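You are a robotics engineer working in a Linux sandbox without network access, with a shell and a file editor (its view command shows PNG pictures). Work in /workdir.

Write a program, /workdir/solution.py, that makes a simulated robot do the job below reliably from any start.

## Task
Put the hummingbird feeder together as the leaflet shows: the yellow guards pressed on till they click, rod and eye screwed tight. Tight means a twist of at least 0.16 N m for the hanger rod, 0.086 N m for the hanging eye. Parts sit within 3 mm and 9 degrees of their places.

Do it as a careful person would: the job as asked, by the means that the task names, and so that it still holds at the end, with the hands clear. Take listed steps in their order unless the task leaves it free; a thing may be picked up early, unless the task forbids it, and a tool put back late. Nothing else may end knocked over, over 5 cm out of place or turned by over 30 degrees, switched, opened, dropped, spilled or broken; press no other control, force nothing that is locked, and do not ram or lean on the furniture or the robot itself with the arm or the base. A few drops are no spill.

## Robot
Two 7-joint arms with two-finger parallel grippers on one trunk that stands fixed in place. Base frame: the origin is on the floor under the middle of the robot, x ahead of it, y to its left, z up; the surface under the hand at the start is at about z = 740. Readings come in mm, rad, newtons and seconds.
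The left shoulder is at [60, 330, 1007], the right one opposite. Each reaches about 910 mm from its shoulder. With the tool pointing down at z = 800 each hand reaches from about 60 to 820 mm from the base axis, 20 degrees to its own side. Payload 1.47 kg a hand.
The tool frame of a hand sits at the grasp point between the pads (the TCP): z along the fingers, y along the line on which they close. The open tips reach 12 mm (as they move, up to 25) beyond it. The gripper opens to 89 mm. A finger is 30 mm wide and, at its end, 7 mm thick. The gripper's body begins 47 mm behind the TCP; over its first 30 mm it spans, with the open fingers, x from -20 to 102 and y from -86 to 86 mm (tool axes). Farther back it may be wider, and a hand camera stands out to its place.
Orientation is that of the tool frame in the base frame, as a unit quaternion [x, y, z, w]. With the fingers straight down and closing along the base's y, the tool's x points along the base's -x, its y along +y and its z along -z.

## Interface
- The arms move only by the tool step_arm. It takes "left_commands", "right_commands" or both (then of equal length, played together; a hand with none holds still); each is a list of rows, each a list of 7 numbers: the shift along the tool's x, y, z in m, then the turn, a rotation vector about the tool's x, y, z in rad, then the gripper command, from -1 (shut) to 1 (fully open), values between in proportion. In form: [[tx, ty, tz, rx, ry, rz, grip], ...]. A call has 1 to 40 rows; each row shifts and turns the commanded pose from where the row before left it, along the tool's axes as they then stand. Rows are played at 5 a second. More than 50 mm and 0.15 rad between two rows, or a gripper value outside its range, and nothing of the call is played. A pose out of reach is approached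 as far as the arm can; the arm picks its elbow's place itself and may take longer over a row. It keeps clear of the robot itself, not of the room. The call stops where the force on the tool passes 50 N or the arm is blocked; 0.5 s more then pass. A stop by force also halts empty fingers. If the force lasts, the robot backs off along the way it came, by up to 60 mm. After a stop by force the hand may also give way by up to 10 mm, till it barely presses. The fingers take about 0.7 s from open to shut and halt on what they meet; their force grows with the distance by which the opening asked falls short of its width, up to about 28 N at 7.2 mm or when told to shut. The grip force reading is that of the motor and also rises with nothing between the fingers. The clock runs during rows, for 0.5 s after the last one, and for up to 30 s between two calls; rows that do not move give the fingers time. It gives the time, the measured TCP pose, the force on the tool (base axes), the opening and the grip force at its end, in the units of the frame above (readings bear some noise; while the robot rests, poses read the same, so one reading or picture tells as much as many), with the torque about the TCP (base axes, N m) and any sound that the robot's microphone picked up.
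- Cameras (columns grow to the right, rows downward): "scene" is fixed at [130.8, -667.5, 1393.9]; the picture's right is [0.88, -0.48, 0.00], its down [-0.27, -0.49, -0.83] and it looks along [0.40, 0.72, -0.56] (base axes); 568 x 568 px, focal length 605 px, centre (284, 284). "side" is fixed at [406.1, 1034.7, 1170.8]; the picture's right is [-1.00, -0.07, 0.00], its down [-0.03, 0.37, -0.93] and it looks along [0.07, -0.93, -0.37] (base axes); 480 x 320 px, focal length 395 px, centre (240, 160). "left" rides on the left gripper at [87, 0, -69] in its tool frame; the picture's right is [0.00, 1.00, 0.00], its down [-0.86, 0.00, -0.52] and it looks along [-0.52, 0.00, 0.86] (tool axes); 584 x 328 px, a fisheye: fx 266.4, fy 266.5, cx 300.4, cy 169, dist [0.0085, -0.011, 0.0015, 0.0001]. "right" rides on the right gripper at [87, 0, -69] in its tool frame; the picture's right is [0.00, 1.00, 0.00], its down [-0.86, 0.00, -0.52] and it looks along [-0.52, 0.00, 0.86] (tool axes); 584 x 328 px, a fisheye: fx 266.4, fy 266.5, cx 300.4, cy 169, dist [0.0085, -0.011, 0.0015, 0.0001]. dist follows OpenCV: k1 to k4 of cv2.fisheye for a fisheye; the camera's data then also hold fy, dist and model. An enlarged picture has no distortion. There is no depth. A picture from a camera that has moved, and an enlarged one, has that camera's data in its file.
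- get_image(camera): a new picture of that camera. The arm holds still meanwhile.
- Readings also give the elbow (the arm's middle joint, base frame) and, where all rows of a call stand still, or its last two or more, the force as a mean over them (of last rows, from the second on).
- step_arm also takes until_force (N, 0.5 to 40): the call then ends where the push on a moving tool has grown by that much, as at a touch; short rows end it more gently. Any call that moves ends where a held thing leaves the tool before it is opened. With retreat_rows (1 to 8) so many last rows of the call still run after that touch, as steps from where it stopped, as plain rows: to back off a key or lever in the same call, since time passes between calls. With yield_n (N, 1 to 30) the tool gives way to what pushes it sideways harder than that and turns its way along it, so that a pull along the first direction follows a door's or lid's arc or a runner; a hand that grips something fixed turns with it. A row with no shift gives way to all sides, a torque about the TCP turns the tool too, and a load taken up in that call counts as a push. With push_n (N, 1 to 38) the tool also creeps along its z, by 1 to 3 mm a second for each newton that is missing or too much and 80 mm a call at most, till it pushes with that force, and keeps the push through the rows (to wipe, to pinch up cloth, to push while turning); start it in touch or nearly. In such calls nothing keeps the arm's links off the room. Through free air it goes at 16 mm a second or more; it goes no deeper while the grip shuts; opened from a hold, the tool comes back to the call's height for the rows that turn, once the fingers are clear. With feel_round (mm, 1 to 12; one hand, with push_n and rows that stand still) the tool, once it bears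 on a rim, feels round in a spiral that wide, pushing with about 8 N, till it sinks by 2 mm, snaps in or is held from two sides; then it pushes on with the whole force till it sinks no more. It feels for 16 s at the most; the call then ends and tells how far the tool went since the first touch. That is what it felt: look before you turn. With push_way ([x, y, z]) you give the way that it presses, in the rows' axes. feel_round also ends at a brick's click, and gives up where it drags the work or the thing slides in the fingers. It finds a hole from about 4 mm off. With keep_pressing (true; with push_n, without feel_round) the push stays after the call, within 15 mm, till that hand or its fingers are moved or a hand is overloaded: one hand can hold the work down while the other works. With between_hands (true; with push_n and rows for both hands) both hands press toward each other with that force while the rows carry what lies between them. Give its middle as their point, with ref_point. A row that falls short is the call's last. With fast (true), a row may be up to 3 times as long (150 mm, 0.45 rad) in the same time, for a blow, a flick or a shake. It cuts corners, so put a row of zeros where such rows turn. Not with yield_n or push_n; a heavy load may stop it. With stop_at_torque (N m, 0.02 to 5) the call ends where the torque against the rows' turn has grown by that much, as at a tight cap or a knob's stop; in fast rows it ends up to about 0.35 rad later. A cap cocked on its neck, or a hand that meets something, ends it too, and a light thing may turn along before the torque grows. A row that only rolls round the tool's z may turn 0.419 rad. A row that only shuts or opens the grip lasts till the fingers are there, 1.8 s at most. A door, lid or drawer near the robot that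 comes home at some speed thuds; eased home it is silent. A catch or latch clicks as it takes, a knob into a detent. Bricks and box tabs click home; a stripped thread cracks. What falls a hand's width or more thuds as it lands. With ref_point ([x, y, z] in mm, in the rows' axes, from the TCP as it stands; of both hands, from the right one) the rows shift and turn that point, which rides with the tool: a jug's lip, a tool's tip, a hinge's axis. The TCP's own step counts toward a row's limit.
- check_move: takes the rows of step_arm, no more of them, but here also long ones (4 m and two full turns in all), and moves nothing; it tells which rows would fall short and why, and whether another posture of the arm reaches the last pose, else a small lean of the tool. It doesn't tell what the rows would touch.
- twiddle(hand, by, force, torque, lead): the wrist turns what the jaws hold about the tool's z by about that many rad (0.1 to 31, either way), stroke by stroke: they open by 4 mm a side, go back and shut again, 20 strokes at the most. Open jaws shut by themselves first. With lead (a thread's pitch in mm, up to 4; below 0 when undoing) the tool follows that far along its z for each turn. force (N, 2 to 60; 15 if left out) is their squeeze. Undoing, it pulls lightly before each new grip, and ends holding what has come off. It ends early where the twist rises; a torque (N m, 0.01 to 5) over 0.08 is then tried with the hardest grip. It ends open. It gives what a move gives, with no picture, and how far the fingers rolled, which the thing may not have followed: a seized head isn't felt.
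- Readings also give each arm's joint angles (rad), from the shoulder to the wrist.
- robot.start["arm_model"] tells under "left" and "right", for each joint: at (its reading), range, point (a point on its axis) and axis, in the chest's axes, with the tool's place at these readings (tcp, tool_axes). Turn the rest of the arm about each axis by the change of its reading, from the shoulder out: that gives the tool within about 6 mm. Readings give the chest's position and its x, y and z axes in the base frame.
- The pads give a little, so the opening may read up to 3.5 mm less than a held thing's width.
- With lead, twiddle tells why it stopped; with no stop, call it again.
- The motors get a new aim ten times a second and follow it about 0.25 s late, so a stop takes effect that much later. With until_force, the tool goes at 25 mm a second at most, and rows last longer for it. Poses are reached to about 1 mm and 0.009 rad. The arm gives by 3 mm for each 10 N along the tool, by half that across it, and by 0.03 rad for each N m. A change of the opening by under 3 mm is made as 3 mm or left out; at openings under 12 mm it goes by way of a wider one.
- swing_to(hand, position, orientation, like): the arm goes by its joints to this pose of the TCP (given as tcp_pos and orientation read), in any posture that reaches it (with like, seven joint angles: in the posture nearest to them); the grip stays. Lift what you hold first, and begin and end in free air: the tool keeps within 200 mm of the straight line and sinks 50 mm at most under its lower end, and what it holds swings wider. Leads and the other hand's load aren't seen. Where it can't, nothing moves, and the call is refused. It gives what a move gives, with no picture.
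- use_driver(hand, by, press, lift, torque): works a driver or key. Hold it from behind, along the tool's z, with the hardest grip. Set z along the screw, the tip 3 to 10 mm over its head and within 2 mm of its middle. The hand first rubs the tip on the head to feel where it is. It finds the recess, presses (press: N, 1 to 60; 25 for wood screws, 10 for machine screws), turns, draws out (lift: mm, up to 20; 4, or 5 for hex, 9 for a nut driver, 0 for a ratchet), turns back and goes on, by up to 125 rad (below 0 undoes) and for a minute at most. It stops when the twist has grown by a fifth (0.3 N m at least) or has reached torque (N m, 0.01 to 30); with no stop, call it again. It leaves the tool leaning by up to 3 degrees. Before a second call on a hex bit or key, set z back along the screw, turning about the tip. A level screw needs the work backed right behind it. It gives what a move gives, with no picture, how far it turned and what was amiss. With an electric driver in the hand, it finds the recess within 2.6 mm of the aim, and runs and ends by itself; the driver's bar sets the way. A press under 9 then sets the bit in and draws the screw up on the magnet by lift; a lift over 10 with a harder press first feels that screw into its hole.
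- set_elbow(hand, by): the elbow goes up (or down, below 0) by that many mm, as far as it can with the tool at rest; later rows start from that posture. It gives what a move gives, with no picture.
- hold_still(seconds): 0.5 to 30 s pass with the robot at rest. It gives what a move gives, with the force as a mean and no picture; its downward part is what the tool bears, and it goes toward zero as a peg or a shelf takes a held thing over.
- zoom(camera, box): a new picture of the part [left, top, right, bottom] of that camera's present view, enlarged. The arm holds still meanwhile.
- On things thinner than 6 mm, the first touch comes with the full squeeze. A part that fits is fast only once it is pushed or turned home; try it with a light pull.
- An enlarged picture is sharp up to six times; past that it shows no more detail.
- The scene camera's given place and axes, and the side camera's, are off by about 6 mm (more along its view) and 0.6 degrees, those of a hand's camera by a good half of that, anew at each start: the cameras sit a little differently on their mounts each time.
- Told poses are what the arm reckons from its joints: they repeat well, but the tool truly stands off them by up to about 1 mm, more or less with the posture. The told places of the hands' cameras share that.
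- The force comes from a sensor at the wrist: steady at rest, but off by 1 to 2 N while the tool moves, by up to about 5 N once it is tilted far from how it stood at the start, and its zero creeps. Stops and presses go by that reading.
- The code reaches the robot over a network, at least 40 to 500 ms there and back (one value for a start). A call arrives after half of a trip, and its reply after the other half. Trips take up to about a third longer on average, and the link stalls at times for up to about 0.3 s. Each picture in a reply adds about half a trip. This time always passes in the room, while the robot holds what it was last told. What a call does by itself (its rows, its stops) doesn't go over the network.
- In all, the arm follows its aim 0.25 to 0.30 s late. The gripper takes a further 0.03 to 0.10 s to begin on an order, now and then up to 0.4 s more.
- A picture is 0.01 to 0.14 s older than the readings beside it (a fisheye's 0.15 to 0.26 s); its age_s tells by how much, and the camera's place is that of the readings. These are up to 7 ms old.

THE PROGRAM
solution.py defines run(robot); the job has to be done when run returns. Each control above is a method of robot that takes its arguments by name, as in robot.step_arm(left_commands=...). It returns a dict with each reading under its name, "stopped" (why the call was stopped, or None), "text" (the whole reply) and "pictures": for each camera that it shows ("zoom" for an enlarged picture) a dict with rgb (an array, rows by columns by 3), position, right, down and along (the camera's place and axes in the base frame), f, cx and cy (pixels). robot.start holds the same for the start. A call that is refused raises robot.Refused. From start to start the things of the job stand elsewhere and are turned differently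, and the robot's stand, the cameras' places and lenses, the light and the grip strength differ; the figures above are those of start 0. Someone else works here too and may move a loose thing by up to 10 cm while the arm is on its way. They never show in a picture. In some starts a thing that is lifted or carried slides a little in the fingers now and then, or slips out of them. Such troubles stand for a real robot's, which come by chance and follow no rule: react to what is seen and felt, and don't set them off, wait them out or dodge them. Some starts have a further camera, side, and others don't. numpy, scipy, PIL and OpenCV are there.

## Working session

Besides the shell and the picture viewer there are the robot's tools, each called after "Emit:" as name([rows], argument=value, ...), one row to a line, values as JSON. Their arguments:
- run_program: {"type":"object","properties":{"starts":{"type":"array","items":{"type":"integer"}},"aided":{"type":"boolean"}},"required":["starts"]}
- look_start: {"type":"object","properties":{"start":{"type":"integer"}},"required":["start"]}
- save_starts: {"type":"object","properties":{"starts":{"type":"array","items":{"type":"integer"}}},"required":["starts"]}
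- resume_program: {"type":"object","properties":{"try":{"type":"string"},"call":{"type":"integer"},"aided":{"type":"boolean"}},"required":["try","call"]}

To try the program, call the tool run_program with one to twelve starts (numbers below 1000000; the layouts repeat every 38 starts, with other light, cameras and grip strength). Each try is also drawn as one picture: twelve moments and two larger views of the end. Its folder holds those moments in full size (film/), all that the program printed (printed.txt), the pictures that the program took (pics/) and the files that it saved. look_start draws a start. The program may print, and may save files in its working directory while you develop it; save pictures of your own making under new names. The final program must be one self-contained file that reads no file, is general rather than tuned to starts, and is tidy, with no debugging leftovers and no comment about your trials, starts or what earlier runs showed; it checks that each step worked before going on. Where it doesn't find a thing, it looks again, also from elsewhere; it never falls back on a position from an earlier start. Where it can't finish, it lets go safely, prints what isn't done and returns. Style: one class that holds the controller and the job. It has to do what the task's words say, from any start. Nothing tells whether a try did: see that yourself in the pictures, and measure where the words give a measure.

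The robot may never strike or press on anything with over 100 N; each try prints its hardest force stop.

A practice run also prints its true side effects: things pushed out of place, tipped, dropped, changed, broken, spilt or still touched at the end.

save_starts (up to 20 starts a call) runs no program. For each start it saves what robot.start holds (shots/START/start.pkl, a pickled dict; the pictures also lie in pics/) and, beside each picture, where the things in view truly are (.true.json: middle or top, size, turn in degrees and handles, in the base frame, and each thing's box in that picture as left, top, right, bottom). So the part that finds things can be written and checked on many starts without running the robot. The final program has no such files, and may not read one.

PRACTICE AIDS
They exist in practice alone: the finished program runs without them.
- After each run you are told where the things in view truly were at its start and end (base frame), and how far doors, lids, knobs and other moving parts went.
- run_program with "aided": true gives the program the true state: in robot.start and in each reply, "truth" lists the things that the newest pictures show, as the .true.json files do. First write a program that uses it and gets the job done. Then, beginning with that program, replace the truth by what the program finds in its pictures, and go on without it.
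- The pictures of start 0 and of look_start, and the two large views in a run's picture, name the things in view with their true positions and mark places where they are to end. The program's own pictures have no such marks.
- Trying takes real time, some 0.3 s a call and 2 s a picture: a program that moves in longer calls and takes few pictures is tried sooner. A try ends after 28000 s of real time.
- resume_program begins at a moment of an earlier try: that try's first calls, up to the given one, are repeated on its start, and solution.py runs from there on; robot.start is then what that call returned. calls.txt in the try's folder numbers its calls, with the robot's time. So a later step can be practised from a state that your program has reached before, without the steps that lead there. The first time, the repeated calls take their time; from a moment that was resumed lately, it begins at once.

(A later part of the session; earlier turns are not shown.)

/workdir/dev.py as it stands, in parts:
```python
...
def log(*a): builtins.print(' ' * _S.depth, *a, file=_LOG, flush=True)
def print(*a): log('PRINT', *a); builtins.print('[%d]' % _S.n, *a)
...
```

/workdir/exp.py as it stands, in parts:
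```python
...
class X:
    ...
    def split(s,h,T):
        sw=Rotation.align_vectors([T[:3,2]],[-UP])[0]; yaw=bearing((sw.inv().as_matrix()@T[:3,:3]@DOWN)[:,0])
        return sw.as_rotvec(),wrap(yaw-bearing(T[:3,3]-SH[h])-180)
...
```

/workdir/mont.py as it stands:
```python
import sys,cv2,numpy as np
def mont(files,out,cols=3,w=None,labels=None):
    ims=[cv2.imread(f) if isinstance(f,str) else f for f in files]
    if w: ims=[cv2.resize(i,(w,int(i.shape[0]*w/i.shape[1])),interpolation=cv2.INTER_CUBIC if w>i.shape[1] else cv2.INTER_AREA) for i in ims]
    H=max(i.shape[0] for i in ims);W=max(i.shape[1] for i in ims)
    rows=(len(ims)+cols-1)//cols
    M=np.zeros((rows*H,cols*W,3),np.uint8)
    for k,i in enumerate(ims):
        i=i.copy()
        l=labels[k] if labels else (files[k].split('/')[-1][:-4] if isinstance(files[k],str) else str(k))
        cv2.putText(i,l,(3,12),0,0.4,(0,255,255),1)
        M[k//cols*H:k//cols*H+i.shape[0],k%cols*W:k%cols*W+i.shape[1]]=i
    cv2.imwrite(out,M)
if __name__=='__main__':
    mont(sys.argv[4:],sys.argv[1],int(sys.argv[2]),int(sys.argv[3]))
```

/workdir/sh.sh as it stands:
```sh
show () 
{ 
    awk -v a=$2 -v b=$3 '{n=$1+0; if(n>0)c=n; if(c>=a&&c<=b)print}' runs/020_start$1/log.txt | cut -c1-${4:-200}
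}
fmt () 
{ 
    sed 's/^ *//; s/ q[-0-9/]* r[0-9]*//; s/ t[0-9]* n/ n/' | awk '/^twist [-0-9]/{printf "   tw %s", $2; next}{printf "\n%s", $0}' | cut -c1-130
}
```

```bash
cd /workdir && cat dev.py && ls runs/020_start34 | tail -40
```

```text
# ======== development harness (not part of the final program)
import time, pickle, os, re, traceback, builtins
np.set_printoptions(precision=2, suppress=True, linewidth=220)
_LOG = open('log.txt', 'w'); _S = Record(n=0, depth=0, truth=None, job=None, fits=0, cpu=0)
def log(*a): builtins.print(' ' * _S.depth, *a, file=_LOG, flush=True)
def print(*a): log('PRINT', *a); builtins.print('[%d]' % _S.n, *a)
_NAMES = dict(basin='feeder basin', cover='feeder cover', flower='port flower', guard='bee guard', perch='feeder perch', rod='hanger rod', moat='ant moat')
class _Robot:
    def __init__(s, r): s._r = r; s.start = r.start; s.Refused = r.Refused
    def __getattr__(s, name):
        def call(**k):
            _S.n += 1
            if time.time() - _S.t0 > globals().get('LIMIT', 6500): log('REAL TIME ABORT'); builtins.print('abort'); raise KeyboardInterrupt
            try: L = getattr(s._r, name)(**k)
            except s.Refused as e: log(_S.n, 'REFUSED', name, e); raise
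            if L.get('truth'): _S.truth = L['truth']
            if name == 'step_arm':
                h = 'left' if 'left_commands' in k else 'right'; rows = k.pop(h + '_commands'); J = _S.job
                extra = ' '.join(x for x in L['text'].split('\n') if not x.startswith(('left_', 'right_', 'chest', 'time', 'left joints', 'right joints')))
                P = np.array(L[h + '_tcp_pos']) - UP * J.floor[h]
                log(_S.n, h[0].upper(), 't%.0f' % L['time_s'], 'n%d' % len(rows), k or '', P.round(1), 'e', (P - J.aim[h][:3, 3]).round(1), 'y%.0f' % tool_yaw(J.aim[h]), 'q%.0f/%.0f/%.0f' % tuple(np.degrees(np.take(L[h + '_joint angles'], [0, 2, 6]))), 'r%.0f' % (time.time() - _S.t0), 'F', np.round(L.get(h + '_mean force', L[h + '_contact_force']), 1), 'Mz', L[h + '_moment'][2], 'w', L[h + '_gripper_width'], re.sub(r'; the commanded.*', '', extra)[:260])
            if name == 'swing_to': log(_S.n, 'swing', k['hand'], L[k['hand'] + '_joint angles'], L['stopped'])
            return L
        return call
def _truth_near(P):
    T = [t for t in _S.truth or [] if apart(t['centre'], P) < 30]
    return ' | '.join('%s %s y%s t%s z%s' % (t['name'].split()[1], t['centre'][:2], t['yaw'], t['tilt'], np.array(t['foot_top_z']) - 746) for t in sorted(T, key=lambda t: apart(t['centre'], P))[:3])
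def _draw(view, solids, T, name):
    im = view.rgb[:, :, ::-1].copy(); back = np.linalg.inv(T)
    p, t = visible_edges(solids, carry(back, view.T[:3, 3]), 1.5, placed(view.screens, back))
    for u in project(view, carry(T, p)):
        if np.all(np.abs(u) < 5000): cv2.circle(im, (int(u[0] * 16), int(u[1] * 16)), 16, (0, 255, 255), -1, cv2.LINE_AA, 4)
    cv2.imwrite('f%04d_%s.jpg' % (_S.n, name), im, [1, 80])
_refine, _identify = refine, identify
def refine(view, solids, frames, span, spread, *a):
    T, share = _refine(view, solids, frames, span, spread, *a)
    if not _S.fits:
        T0 = frames[len(frames) // 2]; name = next((k for k in KINDS if KINDS[k].solids is solids), 'load' if a else 'feeder')
        log(_S.n, 'fit', name, T[:3, 3], 'd', T[:3, 3] - T0[:3, 3], 'yaw %.1f (%+.1f) lean %.1f share %.2f' % (bearing(T[:, 0]), wrap(bearing(T[:, 0]) - bearing(T0[:, 0])), lean(T), share), _truth_near(T[:3, 3] * [1, 1, 1])); _draw(view, solids, T, name)
    return T, share
def identify(view, masks, kinds, ray, ground, level):
    _S.fits = 1; kind, T, q = _identify(view, masks, kinds, ray, ground, level); _S.fits = 0
    if kind: log(_S.n, 'identify', kinds, level, '->', kind, T[:3, 3], 'yaw %.0f lean %.0f q %.2f' % (bearing(T[:, 0]), lean(T), q), _truth_near(T[:3, 3])); _draw(view, KINDS[kind].solids, T, 'id_' + kind)
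    else: log(_S.n, 'identify', kinds, 'nothing', view.T[:3, 3] - ray * view.T[2, 3] / ray[2]); cv2.imwrite('f%04d_none.jpg' % _S.n, view.rgb[:, :, ::-1])
    return kind, T, q
def _short(a):
    if isinstance(a, Record):
        if hasattr(a, 'grip'): T = a.part.T @ a.grip.hold; return 'plan(%s %s cost %.1f yaw %.0f pitch %.0f h%d -> %s yaw %.0f pitch %.0f)' % (a.hand, a.part.kind, a.cost, tool_yaw(T), np.degrees(np.arcsin(T[2, 0])), getattr(a.grip, 'handle', -1), a.end[:3, 3].round(), tool_yaw(a.end), np.degrees(np.arcsin(a.end[2, 0])))
        if hasattr(a, 'T'): return '%s@%s' % (a.kind, a.T[:3, 3].round())
    return a if isinstance(a, (str, int, float)) else '.'
def _trace(name):
    f = getattr(FeederJob, name)
    def g(self, *a, **k):
        log('>', name, *map(_short, a)); _S.depth += 1
        try: return f(self, *a, **k)
        finally: _S.depth -= 1
    setattr(FeederJob, name, g)
for _n in 'survey scan touch_mat calibrate pick set_down shift make_room put_on check_seat click screw_down tighten_rod tighten_eye twist_tight look_at_feeder inspect recover let_go'.split(): _trace(_n)
_twist = FeederJob.twist_felt
def _tw(self, hand, part):
    v = _twist(self, hand, part); log('      twist %.3f' % v); return v
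FeederJob.twist_felt = _tw
_persist, _steps = FeederJob.persist, FeederJob.steps
def _checkpoint(self, step, *a):
    _S.step += 1
    log('==== step', _S.step, step.__name__, a, 'call', _S.n, 'cpu %.0f' % time.process_time(), 'real %.0f' % (time.time() - _S.t0))
    pickle.dump((_S.n, {k: v for k, v in vars(self).items() if k not in ('robot', 'last')}), open('state%02d.pkl' % _S.step, 'wb'))
    if _S.step > globals().get('STOP', 99): raise KeyboardInterrupt
    _persist(self, step, *a)
    if step.__name__ == 'g': log('   mount', [(m[:3, 3], np.degrees(Rotation.from_matrix(m[:3, :3]).as_rotvec())) for m in self.mount.values() if m is not None], self.floor)
    if step.__name__ == 'look_round': log('   mat', self.mat.middle - self.mat.half, self.mat.middle + self.mat.half, bearing(self.mat.axes[:, 0]), 'missing', self.missing(), 'strays', self.strays)
FeederJob.persist = _checkpoint
def run(robot):
    _S.t0 = time.time(); _S.step = 0; r = _Robot(robot)
    try:
        if globals().get('RESUME'):
            job = _S.job = FeederJob.__new__(FeederJob); _S.n, state = pickle.load(open('/workdir/runs/%s/state%02d.pkl' % RESUME, 'rb'))
            vars(job).update(state); job.robot = r; job.last = robot.start if 'left_tcp_pos' in robot.start else robot.hold_still(seconds=.5)
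            _S.step = RESUME[1] - 1; job.unwind = lambda hand: None; job.steps = lambda: list(_steps(job))[RESUME[1] - 1:]
        else: job = _S.job = FeederJob(r)
        if 'hook' in globals(): hook(job)
        job.run()
        if 'after' in globals(): after(job)
    except KeyboardInterrupt: pass
    except Exception: log(traceback.format_exc()); builtins.print(traceback.format_exc()[-200:])
    log('==== end call', _S.n, 'cpu %.0f' % time.process_time(), 'real %.0f' % (time.time() - _S.t0))
f0978_feeder.jpg
f0986_feeder.jpg
f0994_feeder.jpg
f1003_feeder.jpg
f1017_feeder.jpg
f1025_feeder.jpg
f1033_feeder.jpg
f1042_feeder.jpg
f1054_feeder.jpg
f1060_feeder.jpg
f1068_feeder.jpg
film
film.png
log.txt
pics
printed.txt
solution.py
state01.pkl
state02.pkl
state03.pkl
state04.pkl
state05.pkl
state06.pkl
state07.pkl
state08.pkl
state09.pkl
state10.pkl
state11.pkl
state12.pkl
state13.pkl
state14.pkl
state15.pkl
state16.pkl
state17.pkl
state18.pkl
state19.pkl
state20.pkl
state21.pkl
state22.pkl
state23.pkl
```

```bash
cd /workdir && . ./sh.sh && show 34 810 900 220
```

```text
  810 L t1255 n8  [553.2 -30.  139.2] e [-0.1  0.3 -1.1] y49 q19/10/66 r4556 F [ 0.5  0.5 -0.7] Mz 0.0 w 0.0 
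  811 L t1258 n13  [378.1 440.5 247.5] e [-1.9  0.5 -2.5] y0 q-5/-12/-14 r4562 F [ 0.6 -0.1 -0.9] Mz 0.0 w 0.0 
  812 R t1260 n6  [517.3 -78.2 196.6] e [ 0.6 -0.8  0. ] y-96 q51/-31/89 r4565 F [0.3 0.3 0.5] Mz 0.04 w 38.4 
 ==== step 22 add ('moat', 1) call 812 cpu 112 real 4565
 > pick plan(right moat cost 1.8 yaw 0 pitch 0 h0 -> [518. -69. 180.] yaw 34 pitch -0)
  813 R t1261 n1  [517.2 -78.1 196.8] e [ 0.5 -0.7  0.2] y-96 q51/-31/89 r4568 F [0.3 0.2 0.6] Mz 0.04 w 62.4 
  814 R t1266 n19  [ 474.9 -378.5   98.7] e [ 1.4 -0.  -0.1] y0 q34/-41/-8 r4575 F [ 0.4  0.3 -0.2] Mz 0.0 w 62.4 
  > scan right
  816 fit moat [ 474.93 -377.68   -0.  ] d [ 1.4   0.78 -0.  ] yaw 0.1 (+0.0) lean 0.0 share 0.98 moat [473.0, -377.0] y-104.0 t0 z[ 0. 24.]
  817 R t1268 n5  [ 475.7 -378.    50.5] e [ 0.8 -0.3 -0. ] y0 q32/-38/-15 r4582 F [0.3 0.7 0. ] Mz -0.01 w 62.4 
  818 R t1270 n5 {'until_force': 5.0} [ 476.1 -378.3   28.8] e [ 1.2 -0.6  0. ] y0 q30/-35/-19 r4585 F [0.2 0.6 0.1] Mz -0.01 w 62.4 
  819 R t1272 n1  [ 476.2 -378.1   29.1] e [ 1.3 -0.4  0.3] y0 q30/-35/-19 r4589 F [0.1 0.6 0.2] Mz -0.01 w 48.5 
  820 fit load [ 475.12 -378.39   15.25] d [ 0.18 -0.29  0.  ] yaw 0.1 (+0.0) lean 0.0 share 0.98 moat [473.0, -378.0] y-105.0 t0 z[ 0. 24.]
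  821 R t1273 n3  [ 476.1 -378.4   49.3] e [ 1.2 -0.7  0.5] y0 q32/-37/-15 r4596 F [-0.1  0.7 -0.4] Mz 0.0 w 48.5 
 > put_on right .
  822 R t1277 n15  [497.6 -82.8 227.8] e [ 0.  -0.7  0.1] y34 q46/-18/-6 r4605 F [ 0.2  0.9 -0.2] Mz -0.01 w 48.5 
  823 fit load [496.99 -83.78 214.86] d [ 0.13 -0.2   0.91] yaw 34.0 (-0.0) lean 0.7 share 0.83 moat [495.0, -84.0] y-71.0 t0 z[198. 223.] | basin [515.0, -66.0] y156.0 t0 z[ 0. 68.] | rod [515.0, -66.0] y17.0 t0 z[ 56. 
  824 fit feeder [516.66 -65.51   0.  ] d [-0.9   3.44 -0.  ] yaw 3.9 (+0.0) lean 0.0 share 0.81 basin [515.0, -66.0] y156.0 t0 z[ 0. 68.] | rod [515.0, -66.0] y17.0 t0 z[ 56. 185.] | cover [515.0, -65.0] y88.0 t0 z[36. 
  825 R t1279 n3  [517.6 -64.9 227.9] e [ 0.2 -0.5  0.2] y34 q51/-23/-8 r4614 F [ 0.1  0.5 -0.1] Mz 0.0 w 48.5 
  826 R t1280 n3  [517.8 -64.7 217.9] e [ 0.4 -0.3  0. ] y34 q50/-22/-8 r4618 F [ 0.1  0.5 -0.4] Mz 0.0 w 48.5 
  827 R t1281 n2  [517.9 -64.7 218. ] e [ 0.9 -0.5  0.1] y34 q50/-22/-8 r4620 F [ 0.   0.4 -0.2] Mz 0.0 w 48.5 
  828 R t1282 n2  [516.8 -64.5 218.2] e [ 0.1 -0.5  0.4] y34 q51/-22/-8 r4622 F [ 0.3  0.4 -0.2] Mz 0.0 w 48.5 
  829 R t1287 n20 {'until_force': 4.0} [517.3 -64.3 180.4] e [ 0.6 -0.3  2.6] y34 q50/-22/-8 r4644 F [0.1 0.6 0.5] Mz 0.0 w 48.5 stopped in row 20 (right hand): the force on the tool changed by as much as was asked
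 830 R t1288 n1  [517.2 -64.3 180.3] e [ 0.5 -0.3 -0.1] y34 q50/-22/-8 r4651 F [0.  0.6 0.1] Mz -0.01 w 62.4 
 831 R t1290 n6  [516.5 -64.5 250. ] e [-0.2 -0.5 -0.4] y34 q50/-21/-7 r4654 F [-0.   0.6  0. ] Mz 0.0 w 62.4 
 > check_seat right moat@[517. -66. 152.]
  832 fit feeder [516.35 -66.18   0.  ] d [-0.31 -0.67 -0.  ] yaw 3.9 (+0.0) lean 0.0 share 0.86 basin [515.0, -66.0] y156.0 t0 z[ 0. 68.] | moat [515.0, -66.0] y-71.0 t0 z[151. 175.] | rod [515.0, -66.0] y17.0 t0 z[ 56.
  833 fit moat [516.35 -66.12 151.7 ] d [ 0.    0.05 -0.  ] yaw 33.9 (+0.0) lean 0.0 share 0.95 basin [515.0, -66.0] y156.0 t0 z[ 0. 68.] | moat [515.0, -66.0] y-71.0 t0 z[151. 175.] | rod [515.0, -66.0] y17.0 t0 z[ 56. 
 ==== step 23 screw_on ('eye',) call 833 cpu 114 real 4658
 > pick plan(left eye cost 3.4 yaw -105 pitch -0 h0 -> [516. -66. 222.] yaw 64 pitch 0)
  834 R t1295 n10  [ 382.  -440.1  249.4] e [ 2.  -0.1 -0.6] y0 q26/-37/0 r4664 F [-0.1  0.7  0.5] Mz 0.0 w 62.4 
  835 L t1296 n1  [378.7 440.2 247.5] e [-1.3  0.2 -2.5] y0 q-5/-12/-13 r4666 F [ 0.6  0.2 -0.8] Mz 0.01 w 20.1 
  836 L t1300 n16  [492.6 212.5 113.5] e [-0.8  0.6 -3.3] y-105 q21/-6/-90 r4671 F [ 0.6  0.1 -0.8] Mz 0.01 w 20.1 
  837 L t1301 n3  [492.6 212.5 113.6] e [-0.8  0.6 -3.2] y-105 q21/-6/-90 r4672 F [ 0.6  0.2 -0.8] Mz 0.01 w 20.1 
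  838 L t1302 n4  [493.  212.3 116.9] e [-0.4  0.4  0.1] y-105 q21/-6/-91 r4674 F [ 0.5  0.1 -0.8] Mz 0.0 w 20.1 
  > scan left
  840 fit eye [493.38 212.02   0.11] d [-0.    0.07 -0.  ] yaw 74.8 (+0.0) lean 0.0 share 0.92 
  841 L t1305 n5  [493.  212.5  73.1] e [-0.4  0.5 -0.1] y-105 q21/-5/-91 r4683 F [ 0.5  0.  -0.8] Mz 0.01 w 20.1 
  842 L t1306 n6 {'until_force': 5.0} [493.2 212.6  46.5] e [-0.2  0.6 -0.3] y-105 q20/-5/-92 r4686 F [ 0.6  0.2 -0.8] Mz 0.01 w 20.1 
  843 L t1308 n1  [493.1 212.6  46.4] e [-0.3  0.6 -0.4] y-105 q20/-5/-92 r4689 F [ 0.6  0.1 -0.8] Mz 0.0 w 4.1 
  844 fit load [493.62 212.4   31.61] d [0.65 0.27 0.  ] yaw 74.7 (-0.1) lean 0.0 share 1.00 
  845 L t1309 n3  [493.1 212.6  66.4] e [-0.3  0.6 -0.4] y-105 q20/-5/-91 r4694 F [ 0.5  0.  -1. ] Mz 0.0 w 4.1 
 > put_on left .
  846 L t1316 n29  [508.3 -79.9 244.6] e [-1.9  0.  -0.3] y64 q45/-3/105 r4710 F [ 0.5  0.  -1. ] Mz 0.01 w 4.1 
  847 L t1317 n3  [508.4 -79.8 244.6] e [-1.8  0.1 -0.3] y64 q45/-3/105 r4713 F [ 0.4  0.1 -1. ] Mz 0.01 w 4.1 
  848 L t1319 n4  [510.9 -80.  244.9] e [ 0.7 -0.1 -0. ] y64 q45/-3/105 r4717 F [ 0.4 -0.1 -0.9] Mz 0.01 w 4.1 
  849 fit load [511.49 -80.22 233.2 ] d [ 1.02 -0.51  3.09] yaw -116.1 (-0.2) lean 9.1 share 0.69 basin [515.0, -66.0] y156.0 t0 z[ 0. 68.] | moat [515.0, -66.0] y-71.0 t0 z[151. 175.] | rod [515.0, -66.0] y17.0 t0 z[ 56
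  850 fit feeder [515.03 -66.71   0.  ] d [-1.32 -0.53 -0.  ] yaw 3.9 (+0.0) lean 0.0 share 0.74 basin [515.0, -66.0] y156.0 t0 z[ 0. 68.] | moat [515.0, -66.0] y-71.0 t0 z[151. 175.] | rod [515.0, -66.0] y17.0 t0 z[ 56.
  851 L t1320 n3  [515.6 -65.  245.4] e [ 0.3 -0.2  0.5] y64 q39/-2/99 r4724 F [ 0.3  0.1 -0.9] Mz 0.0 w 4.1 
  852 L t1322 n4  [515.7 -64.6 232.9] e [0.4 0.2 0.1] y64 q39/-2/98 r4728 F [ 0.4  0.1 -0.7] Mz 0.0 w 4.1 
  853 L t1323 n2  [515.7 -64.6 233. ] e [0.7 0.4 0.3] y64 q39/-2/98 r4730 F [ 0.4  0.1 -0.8] Mz 0.0 w 4.1 
  854 L t1324 n2  [515.3 -65.7 233.1] e [ 0.6 -0.5  0.6] y64 q39/-2/98 r4733 F [ 0.5  0.1 -0.7] Mz -0.01 w 4.1 
  855 L t1326 n6 {'until_force': 4.0} [515.4 -65.4 232.3] e [ 0.7 -0.2 10.8] y64 q39/-2/98 r4741 F [ 0.6  0.1 -0.6] Mz -0.01 w 4.1 stopped in row 4 (left hand): the force on the tool changed by as much as was asked
  856 L t1327 n3  [515.2 -65.6 241.6] e [ 0.5 -0.4 -0.7] y64 q39/-2/99 r4747 F [ 0.4 -0.1 -0.8] Mz -0.01 w 4.1 
  857 L t1328 n4  [508.9 -78.2 243.8] e [ 0.1 -0.  -0.3] y64 q40/-1/100 r4751 F [ 0.4 -0.  -0.9] Mz 0.0 w 4.1 
  858 fit load [508.77 -81.31 225.72] d [ 0.12 -1.21 -6.52] yaw -116.1 (-0.2) lean 11.8 share 0.80 basin [515.0, -66.0] y156.0 t0 z[ 0. 68.] | moat [515.0, -66.0] y-71.0 t0 z[151. 175.] | rod [515.0, -66.0] y17.0 t0 z[ 5
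  859 fit feeder [515.43 -66.55   0.  ] d [ 0.39  0.16 -0.  ] yaw 3.9 (+0.0) lean 0.0 share 0.67 basin [515.0, -66.0] y156.0 t0 z[ 0. 68.] | moat [515.0, -66.0] y-71.0 t0 z[151. 175.] | rod [515.0, -66.0] y17.0 t0 z[ 56.
  860 L t1330 n3  [514.1 -67.  243.9] e [ 0.2 -0.2 -0.2] y64 q45/-4/106 r4758 F [ 0.4 -0.1 -1. ] Mz 0.0 w 4.1 
  861 L t1332 n3  [514.3 -66.8 239.4] e [ 0.4  0.  -0.1] y64 q45/-4/106 r4761 F [ 0.7 -0.2 -0.9] Mz 0.01 w 4.1 
  862 L t1333 n2  [514.3 -66.8 239.5] e [ 0.6  0.  -0. ] y64 q45/-4/106 r4763 F [ 0.6 -0.1 -0.9] Mz 0.01 w 4.1 
  863 L t1334 n2  [514.3 -66.8 239.5] e [ 0.9  0.  -0. ] y64 q45/-4/106 r4766 F [ 0.6 -0.1 -0.9] Mz 0.01 w 4.1 
  864 L t1336 n6 {'until_force': 4.0} [513.9 -66.9 231.7] e [ 0.5 -0.1  3.2] y64 q45/-4/106 r4776 F [ 0.3  0.  -0.3] Mz 0.01 w 4.1 stopped in row 6 (left hand): the force on the tool changed by as much as was asked
 865 L t1337 n2  [514.  -67.  231.7] e [ 0.6 -0.2  3.5] y64 q45/-4/106 r4791 F [-0.3  0.8  3.3] Mz 0.02 w 4.1 
 866 L t1344 n29 {'stop_at_torque': 0.06} [516.7 -67.9 231.5] e [-0.2  0.   3.9] y-166 q18/32/-117 r4863 F [-1.2  0.9  3.8] Mz 0.01 w 4.1 
 867 L t1344 n1  [516.9 -67.8 231.5] e [-0.   0.1  0.9] y-166 q18/32/-117 r4875 F [ 0.1 -0.1 -0.4] Mz 0.01 w 4.1 
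 > screw_down left eye@[515. -67. 176.]
  868 L t1346 n1  [516.9 -67.8 231.5] e [-0.   0.1  0.9] y-166 q18/32/-117 r4884 F [ 0.3 -0.  -0.8] Mz 0.0 w 38.1 
  869 L t1348 n8  [516.2 -68.3 231.7] e [-0.7 -0.4  1.1] y14 q37/4/55 r4891 F [ 0.9 -0.1 -1. ] Mz 0.0 w 38.1 
  870 L t1350 n4  [515.  -66.5 227.2] e [-0.4  0.   0.8] y14 q39/3/56 r4893 F [ 0.5 -0.  -0.9] Mz 0.0 w 38.1 
  871 fit feeder [516.3  -66.44   0.  ] d [0.87 0.11 0.  ] yaw 3.9 (-0.0) lean 0.0 share 0.69 basin [516.0, -66.0] y156.0 t0 z[ 0. 68.] | moat [516.0, -66.0] y-71.0 t1 z[151. 176.] | rod [516.0, -66.0] y16.0 t0 z[ 56. 18
  872 L t1351 n3  [515.9 -66.9 227. ] e [-0.4 -0.5  0.6] y14 q39/3/56 r4896 F [ 0.6 -0.  -0.8] Mz 0.0 w 38.1 
  873 L t1352 n2  [516.4 -65.8 226.3] e [-0.2  0.3  0.4] y14 q38/3/55 r4898 F [ 0.5 -0.2 -0.8] Mz 0.0 w 38.1 
  874 L t1353 n2  [515.9 -66.7 226.7] e [-0.6 -0.1  0.8] y14 q39/3/56 r4900 F [ 0.6 -0.1 -0.6] Mz 0.0 w 38.1 
        twist 0.000
  875 L t1355 n1  [515.9 -66.7 226.7] e [-0.6 -0.1  0.8] y14 q39/3/56 r4902 F [ 0.6 -0.  -0.8] Mz 0.0 w 0.0 
  876 L t1356 n1  [515.9 -66.6 226.7] e [-0.6 -0.   0.8] y14 q39/3/56 r4903 F [ 0.5  0.  -0.8] Mz 0.01 w 38.1 
  877 L t1357 n3  [515.9 -66.6 226.6] e [-0.6 -0.   0.7] y74 q45/-5/113 r4905 F [ 0.5  0.1 -0.9] Mz 0.0 w 38.1 
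  878 L t1359 n4  [516.  -66.6 227.2] e [-0.3 -0.2  0.8] y74 q45/-5/113 r4907 F [ 0.5 -0.  -0.9] Mz 0.01 w 38.1 
  879 fit feeder [516.09 -66.61   0.  ] d [-0.21 -0.17 -0.  ] yaw 3.9 (-0.0) lean 0.0 share 0.62 basin [516.0, -66.0] y156.0 t0 z[ 0. 68.] | moat [516.0, -66.0] y-71.0 t1 z[151. 176.] | rod [516.0, -66.0] y16.0 t0 z[ 56.
  880 L t1360 n3  [516.  -66.6 227.1] e [-0.1  0.   0.7] y74 q45/-5/113 r4911 F [ 0.6 -0.  -0.9] Mz -0.01 w 38.1 
        twist -0.010
  881 L t1362 n1  [516.  -66.6 227.1] e [-0.1  0.   0.7] y74 q45/-5/113 r4913 F [ 0.6 -0.  -0.9] Mz 0.0 w 0.0 
  882 L t1363 n1  [516.  -66.6 227.1] e [-0.1  0.   0.7] y74 q45/-5/113 r4915 F [ 0.6  0.  -0.9] Mz 0.01 w 38.1 
  883 L t1365 n6  [515.4 -67.  226.5] e [-0.7 -0.4  0.1] y-46 q31/13/-1 r4918 F [ 0.7 -0.1 -0.9] Mz 0.0 w 38.1 
  884 L t1366 n4  [515.9 -66.4 226.5] e [-0.2  0.2  0.1] y-46 q31/13/-1 r4919 F [ 0.7  0.  -0.8] Mz 0.01 w 38.1 
  885 fit feeder [516.24 -66.82   0.  ] d [ 0.15 -0.21 -0.  ] yaw 3.9 (-0.0) lean 0.0 share 0.61 basin [516.0, -66.0] y156.0 t0 z[ 0. 68.] | moat [516.0, -66.0] y-71.0 t1 z[151. 176.] | rod [516.0, -66.0] y16.0 t0 z[ 56.
  886 L t1368 n3  [515.9 -66.4 226.5] e [-0.3  0.4  0.1] y-46 q31/13/-1 r4924 F [ 0.7  0.  -0.8] Mz 0.01 w 38.1 
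  887 L t1369 n2  [516.2 -66.9 226.6] e [-0.3  0.2  0.3] y-46 q31/13/-1 r4926 F [ 0.8  0.  -0.9] Mz 0.0 w 38.1 
        twist 0.000
  888 L t1370 n1  [516.2 -66.8 226.6] e [-0.3  0.3  0.3] y-46 q31/13/-1 r4928 F [ 0.6  0.  -0.9] Mz 0.01 w 0.0 
  889 L t1372 n1  [516.2 -66.8 226.6] e [-0.3  0.3  0.3] y-46 q31/13/-1 r4929 F [ 0.7  0.  -0.9] Mz 0.0 w 38.1 
 PRINT Setback: the fingers did not close on the eye.
 > recover
  > let_go
   890 L t1373 n1  [516.2 -66.8 226.6] e [-0.3  0.3  0.3] y-46 q31/13/-1 r4931 F [ 0.6  0.  -0.9] Mz 0.0 w 50.0 
   891 L t1374 n4  [515.8 -66.8 266.8] e [-0.7  0.3  0.5] y-46 q32/13/-1 r4933 F [ 0.6 -0.1 -0.9] Mz 0.0 w 50.0 
   892 R t1376 n1  [ 381.6 -441.1  249.5] e [ 1.6 -1.1 -0.5] y0 q26/-37/0 r4935 F [-0.2  0.6 -0.4] Mz 0.0 w 74.5 
  > look_at_feeder right 110
   893 L t1380 n13  [380.2 439.1 250.6] e [ 0.2 -0.9  0.6] y0 q1/-17/-11 r4940 F [ 0.5 -0.1 -0.9] Mz 0.01 w 50.0 
   894 R t1383 n10  [ 408.  -127.6  231.7] e [-0.  -0.3 -0.6] y0 q30/6/56 r4943 F [1.2 1.4 0.2] Mz -0.09 w 74.5 
   895 fit feeder [516.05 -65.93   0.  ] d [-0.19  0.9   0.  ] yaw -2.7 (-6.6) lean 0.0 share 0.58 basin [516.0, -66.0] y156.0 t0 z[ 0. 68.] | moat [516.0, -66.0] y-71.0 t1 z[151. 176.] | rod [516.0, -66.0] y16.0 t0 z[ 5
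  > survey
   896 R t1395 n1  [ 408.1 -127.7  231.7] e [ 0.1 -0.4 -0.6] y0 q30/6/56 r4971 F [1.2 1.  0.3] Mz -0.08 w 88.4 
   897 R t1398 n7  [ 522.4 -231.1  232.7] e [ 0.6 -0.6  0.4] y0 q25/-12/33 r4974 F [1.6 0.6 0.2] Mz -0.07 w 88.4 
   > scan right
   899 L t1400 n1  [379.  439.6 250.5] e [-1.  -0.4  0.5] y0 q1/-17/-11 r4979 F [ 0.5 -0.2 -0.8] Mz 0.01 w 88.7 
   900 R t1402 n7  [ 380.7 -440.7  249.8] e [ 0.7 -0.7 -0.2] y0 q20/-33/-3 r4981 F [ 0.   0.6 -0.2] Mz 0.0 w 88.4 
```

```bash
cd /workdir && python3 mont.py v/a.png 4 400 runs/020_start34/f0844_load.jpg runs/020_start34/f0849_load.jpg runs/020_start34/f0858_load.jpg runs/020_start34/f0859_feeder.jpg runs/020_start34/f0871_feeder.jpg runs/020_start34/f0879_feeder.jpg runs/020_start34/f0885_feeder.jpg runs/020_start34/f0895_feeder.jpg
```

```text
(no output)
```

View /workdir/v/a.png

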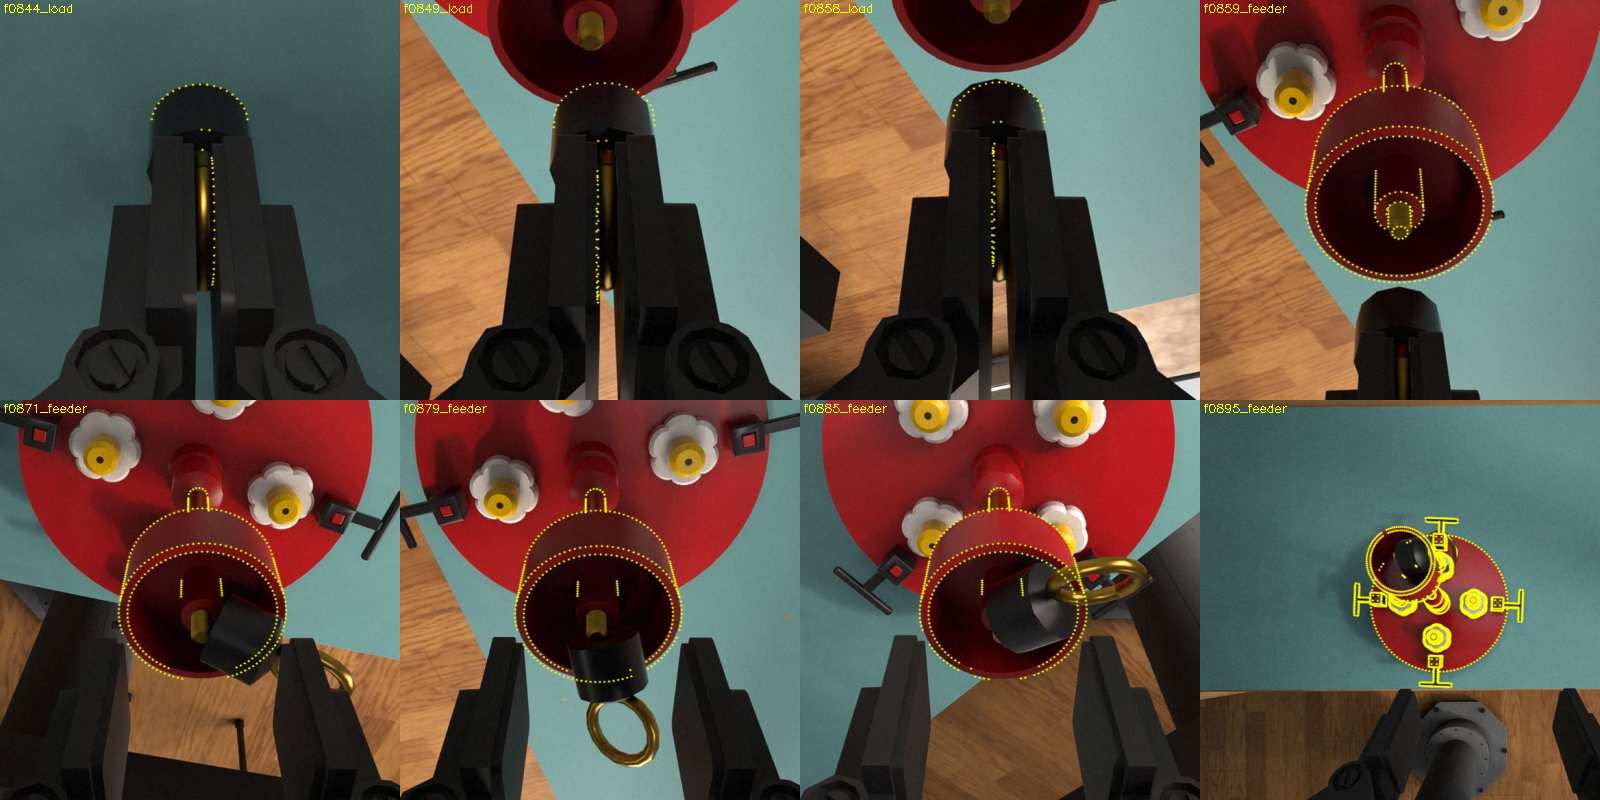

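```bash
cd /workdir && cat > /tmp/loads.py <<'E'
import re,glob
for s in (0,1,5,6,9,12,20,23,25,32,34,36):
    kind=None; on=False; out=[]
    for l in open(f'runs/020_start{s}/log.txt'):
        m=re.search(r'> pick plan\((\w+) (\w+)',l)
        if m: kind=m[2]; on=False
        if '> put_on' in l: on=True; first=True
        m=re.search(r'(\d+) fit load \[.*?\] d \[(.*?)\] yaw \S+ \((\S+)\) lean (\S+) share (\S+)',l)
        if m and on:
            d=[float(x) for x in m[2].split()]
            if abs(d[2])>0.8 or float(m[4])>1.5 or float(m[5])<0.55 or not first: out.append(f"{m[1]}:{kind}{'' if first else '*'} z{d[2]:+.1f} l{m[4]} s{m[5]}")
            first=False
    print(s,' | '.join(out))
E
python3 /tmp/loads.py
```

```text
0 173:flower z+0.8 l1.0 s0.87 | 193:flower z+0.8 l0.6 s0.84 | 211:flower z+0.8 l0.7 s0.86 | 305:guard z+0.4 l2.3 s0.88 | 314:guard* z-0.1 l0.6 s0.95 | 345:guard z+1.2 l2.7 s0.89 | 354:guard* z+0.0 l0.4 s0.94 | 399:guard z-1.1 l0.3 s0.88 | 441:perch* z-0.3 l0.0 s0.89 | 514:perch z+0.8 l0.2 s0.74 | 548:rod* z+0.2 l0.3 s0.83 | 558:rod* z+1.2 l0.1 s0.84
1 207:flower z-1.0 l0.5 s0.90 | 229:flower z+1.3 l0.0 s0.59 | 273:flower z+0.8 l0.4 s0.80 | 294:guard z-0.9 l0.4 s0.91 | 328:guard z-0.7 l3.1 s0.86 | 374:guard z+0.3 l2.7 s0.92 | 426:guard z+1.2 l2.4 s0.99 | 546:perch z+2.1 l0.4 s0.88 | 555:perch* z-0.3 l0.2 s0.99 | 578:rod z+2.4 l0.0 s0.78
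5 370:guard z-0.7 l3.3 s0.92 | 423:perch z+1.3 l0.9 s0.93 | 486:rod z+10.1 l2.1 s0.48 | 525:rod z+1.0 l0.1 s0.87 | 701:moat* z-0.6 l0.1 s0.95 | 733:eye z+1.1 l0.4 s0.95
6 164:flower z-1.0 l0.9 s0.86 | 171:flower* z+0.1 l0.4 s0.83 | 239:flower* z+0.4 l0.2 s0.87 | 374:guard z-0.7 l3.1 s0.82 | 445:perch z+1.5 l0.4 s0.96 | 452:perch* z+0.1 l0.5 s0.92 | 488:perch z+0.9 l0.3 s0.79 | 508:rod z+2.4 l0.4 s0.81 | 676:moat* z-0.5 l0.2 s0.95 | 685:moat* z+0.1 l0.4 s0.86 | 730:moat* z-0.3 l0.4 s0.98 | 777:eye z+2.4 l5.9 s0.73 | 784:eye* z-3.5 l5.9 s0.94
9 217:flower z+0.8 l0.6 s0.82 | 261:flower z+0.9 l0.5 s0.82 | 314:guard z+0.2 l2.9 s0.96 | 346:guard z-0.9 l3.0 s0.79 | 384:guard z+0.2 l2.2 s1.00 | 416:perch z-0.4 l3.9 s0.73 | 461:perch z-1.0 l0.1 s0.89 | 574:rod z+4.1 l2.3 s0.81 | 581:rod* z-8.6 l2.7 s0.66 | 783:eye z-2.0 l0.8 s0.89
12 156:cover* z-0.0 l0.0 s0.84 | 207:flower z-0.9 l0.6 s0.90 | 216:flower* z+0.2 l0.2 s0.89 | 319:guard z-0.7 l2.2 s0.97 | 352:guard z+0.6 l2.1 s0.91 | 380:guard z+0.7 l2.1 s1.00 | 389:guard* z+0.2 l0.8 s0.95 | 472:perch z+0.3 l2.8 s0.89 | 515:perch z+1.1 l0.5 s0.83 | 536:rod z-2.1 l0.6 s0.80 | 696:moat* z+0.1 l0.3 s0.98 | 706:moat* z-0.0 l0.3 s0.93 | 771:eye z+0.1 l2.8 s0.90 | 780:eye* z-0.8 l2.9 s0.97
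20 218:flower* z-0.3 l0.5 s0.89
23 454:guard z-1.3 l2.8 s0.78 | 519:perch z+2.0 l1.5 s0.80 | 529:perch* z-0.1 l0.2 s0.84 | 553:perch z+0.9 l0.4 s0.95 | 577:perch z+0.7 l3.1 s0.75 | 633:rod z+1.2 l0.5 s0.83 | 822:moat* z-0.6 l0.1 s0.98 | 846:eye z-1.8 l2.4 s0.91 | 855:eye* z+1.8 l2.9 s1.00
25 214:flower z+2.3 l2.1 s0.76 | 221:flower* z-0.4 l0.7 s0.75 | 245:flower z+1.7 l0.8 s0.84 | 252:flower* z-0.4 l0.1 s0.81 | 271:guard z+1.3 l2.6 s0.94 | 280:guard* z-0.1 l0.7 s0.92 | 371:guard z-0.2 l2.5 s0.92 | 436:guard z-0.7 l2.6 s0.85 | 492:perch z+1.0 l0.5 s0.78 | 526:perch z+2.2 l1.9 s0.89 | 534:perch* z+0.3 l0.3 s0.90 | 544:perch* z-0.2 l0.3 s0.92 | 578:perch z-0.9 l0.6 s0.68 | 600:rod z-28.6 l1.8 s0.62 | 789:eye z-2.5 l0.4 s0.99
32 181:cover* z+0.1 l0.3 s0.70 | 258:flower z-1.0 l0.8 s0.90 | 354:guard z+1.1 l0.3 s0.90 | 420:guard z-0.7 l2.1 s0.98 | 454:guard z-0.1 l2.4 s0.97 | 487:perch z+1.1 l0.4 s0.96 | 496:perch* z+0.1 l1.0 s0.84 | 536:perch z-0.0 l2.2 s0.84 | 590:rod z+2.6 l0.1 s0.89 | 599:rod* z-0.5 l0.5 s0.88 | 824:eye z+3.4 l0.4 s0.88 | 831:eye* z-1.8 l2.9 s0.96 | 843:eye* z+1.7 l2.6 s0.95 | 879:eye z+3.5 l0.2 s0.91 | 890:eye* z-4.0 l5.6 s0.94
34 202:flower z+1.1 l0.8 s0.88 | 296:guard z-0.9 l1.0 s0.94 | 304:guard* z-0.2 l0.8 s0.94 | 373:guard* z-0.6 l3.0 s0.88 | 442:perch z+0.7 l2.2 s0.73 | 538:perch z+2.4 l0.4 s0.95 | 547:perch* z-0.5 l0.9 s0.94 | 559:perch* z-0.3 l0.6 s0.92 | 625:rod z+2.6 l0.3 s0.88 | 634:rod* z-0.2 l0.4 s0.84 | 823:moat z+0.9 l0.7 s0.83 | 849:eye z+3.1 l9.1 s0.69 | 858:eye* z-6.5 l11.8 s0.80
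36 174:cover* z-0.3 l0.3 s0.83 | 220:flower z+1.4 l0.1 s0.79 | 340:guard z+0.0 l2.5 s0.98 | 475:guard z-0.1 l2.8 s0.77 | 509:perch z-1.1 l0.2 s0.89 | 553:perch z-1.1 l2.7 s0.64 | 562:perch* z+0.0 l0.6 s0.68 | 623:rod z-1.3 l0.8 s0.70 | 632:rod* z+0.8 l0.3 s0.77 | 798:moat* z-0.3 l0.1 s0.94 | 809:moat* z+0.1 l0.3 s0.94 | 846:eye z+2.0 l0.2 s0.75 | 855:eye* z+4.1 l6.1 s0.77 | 869:eye* z-5.9 l8.3 s0.97
```

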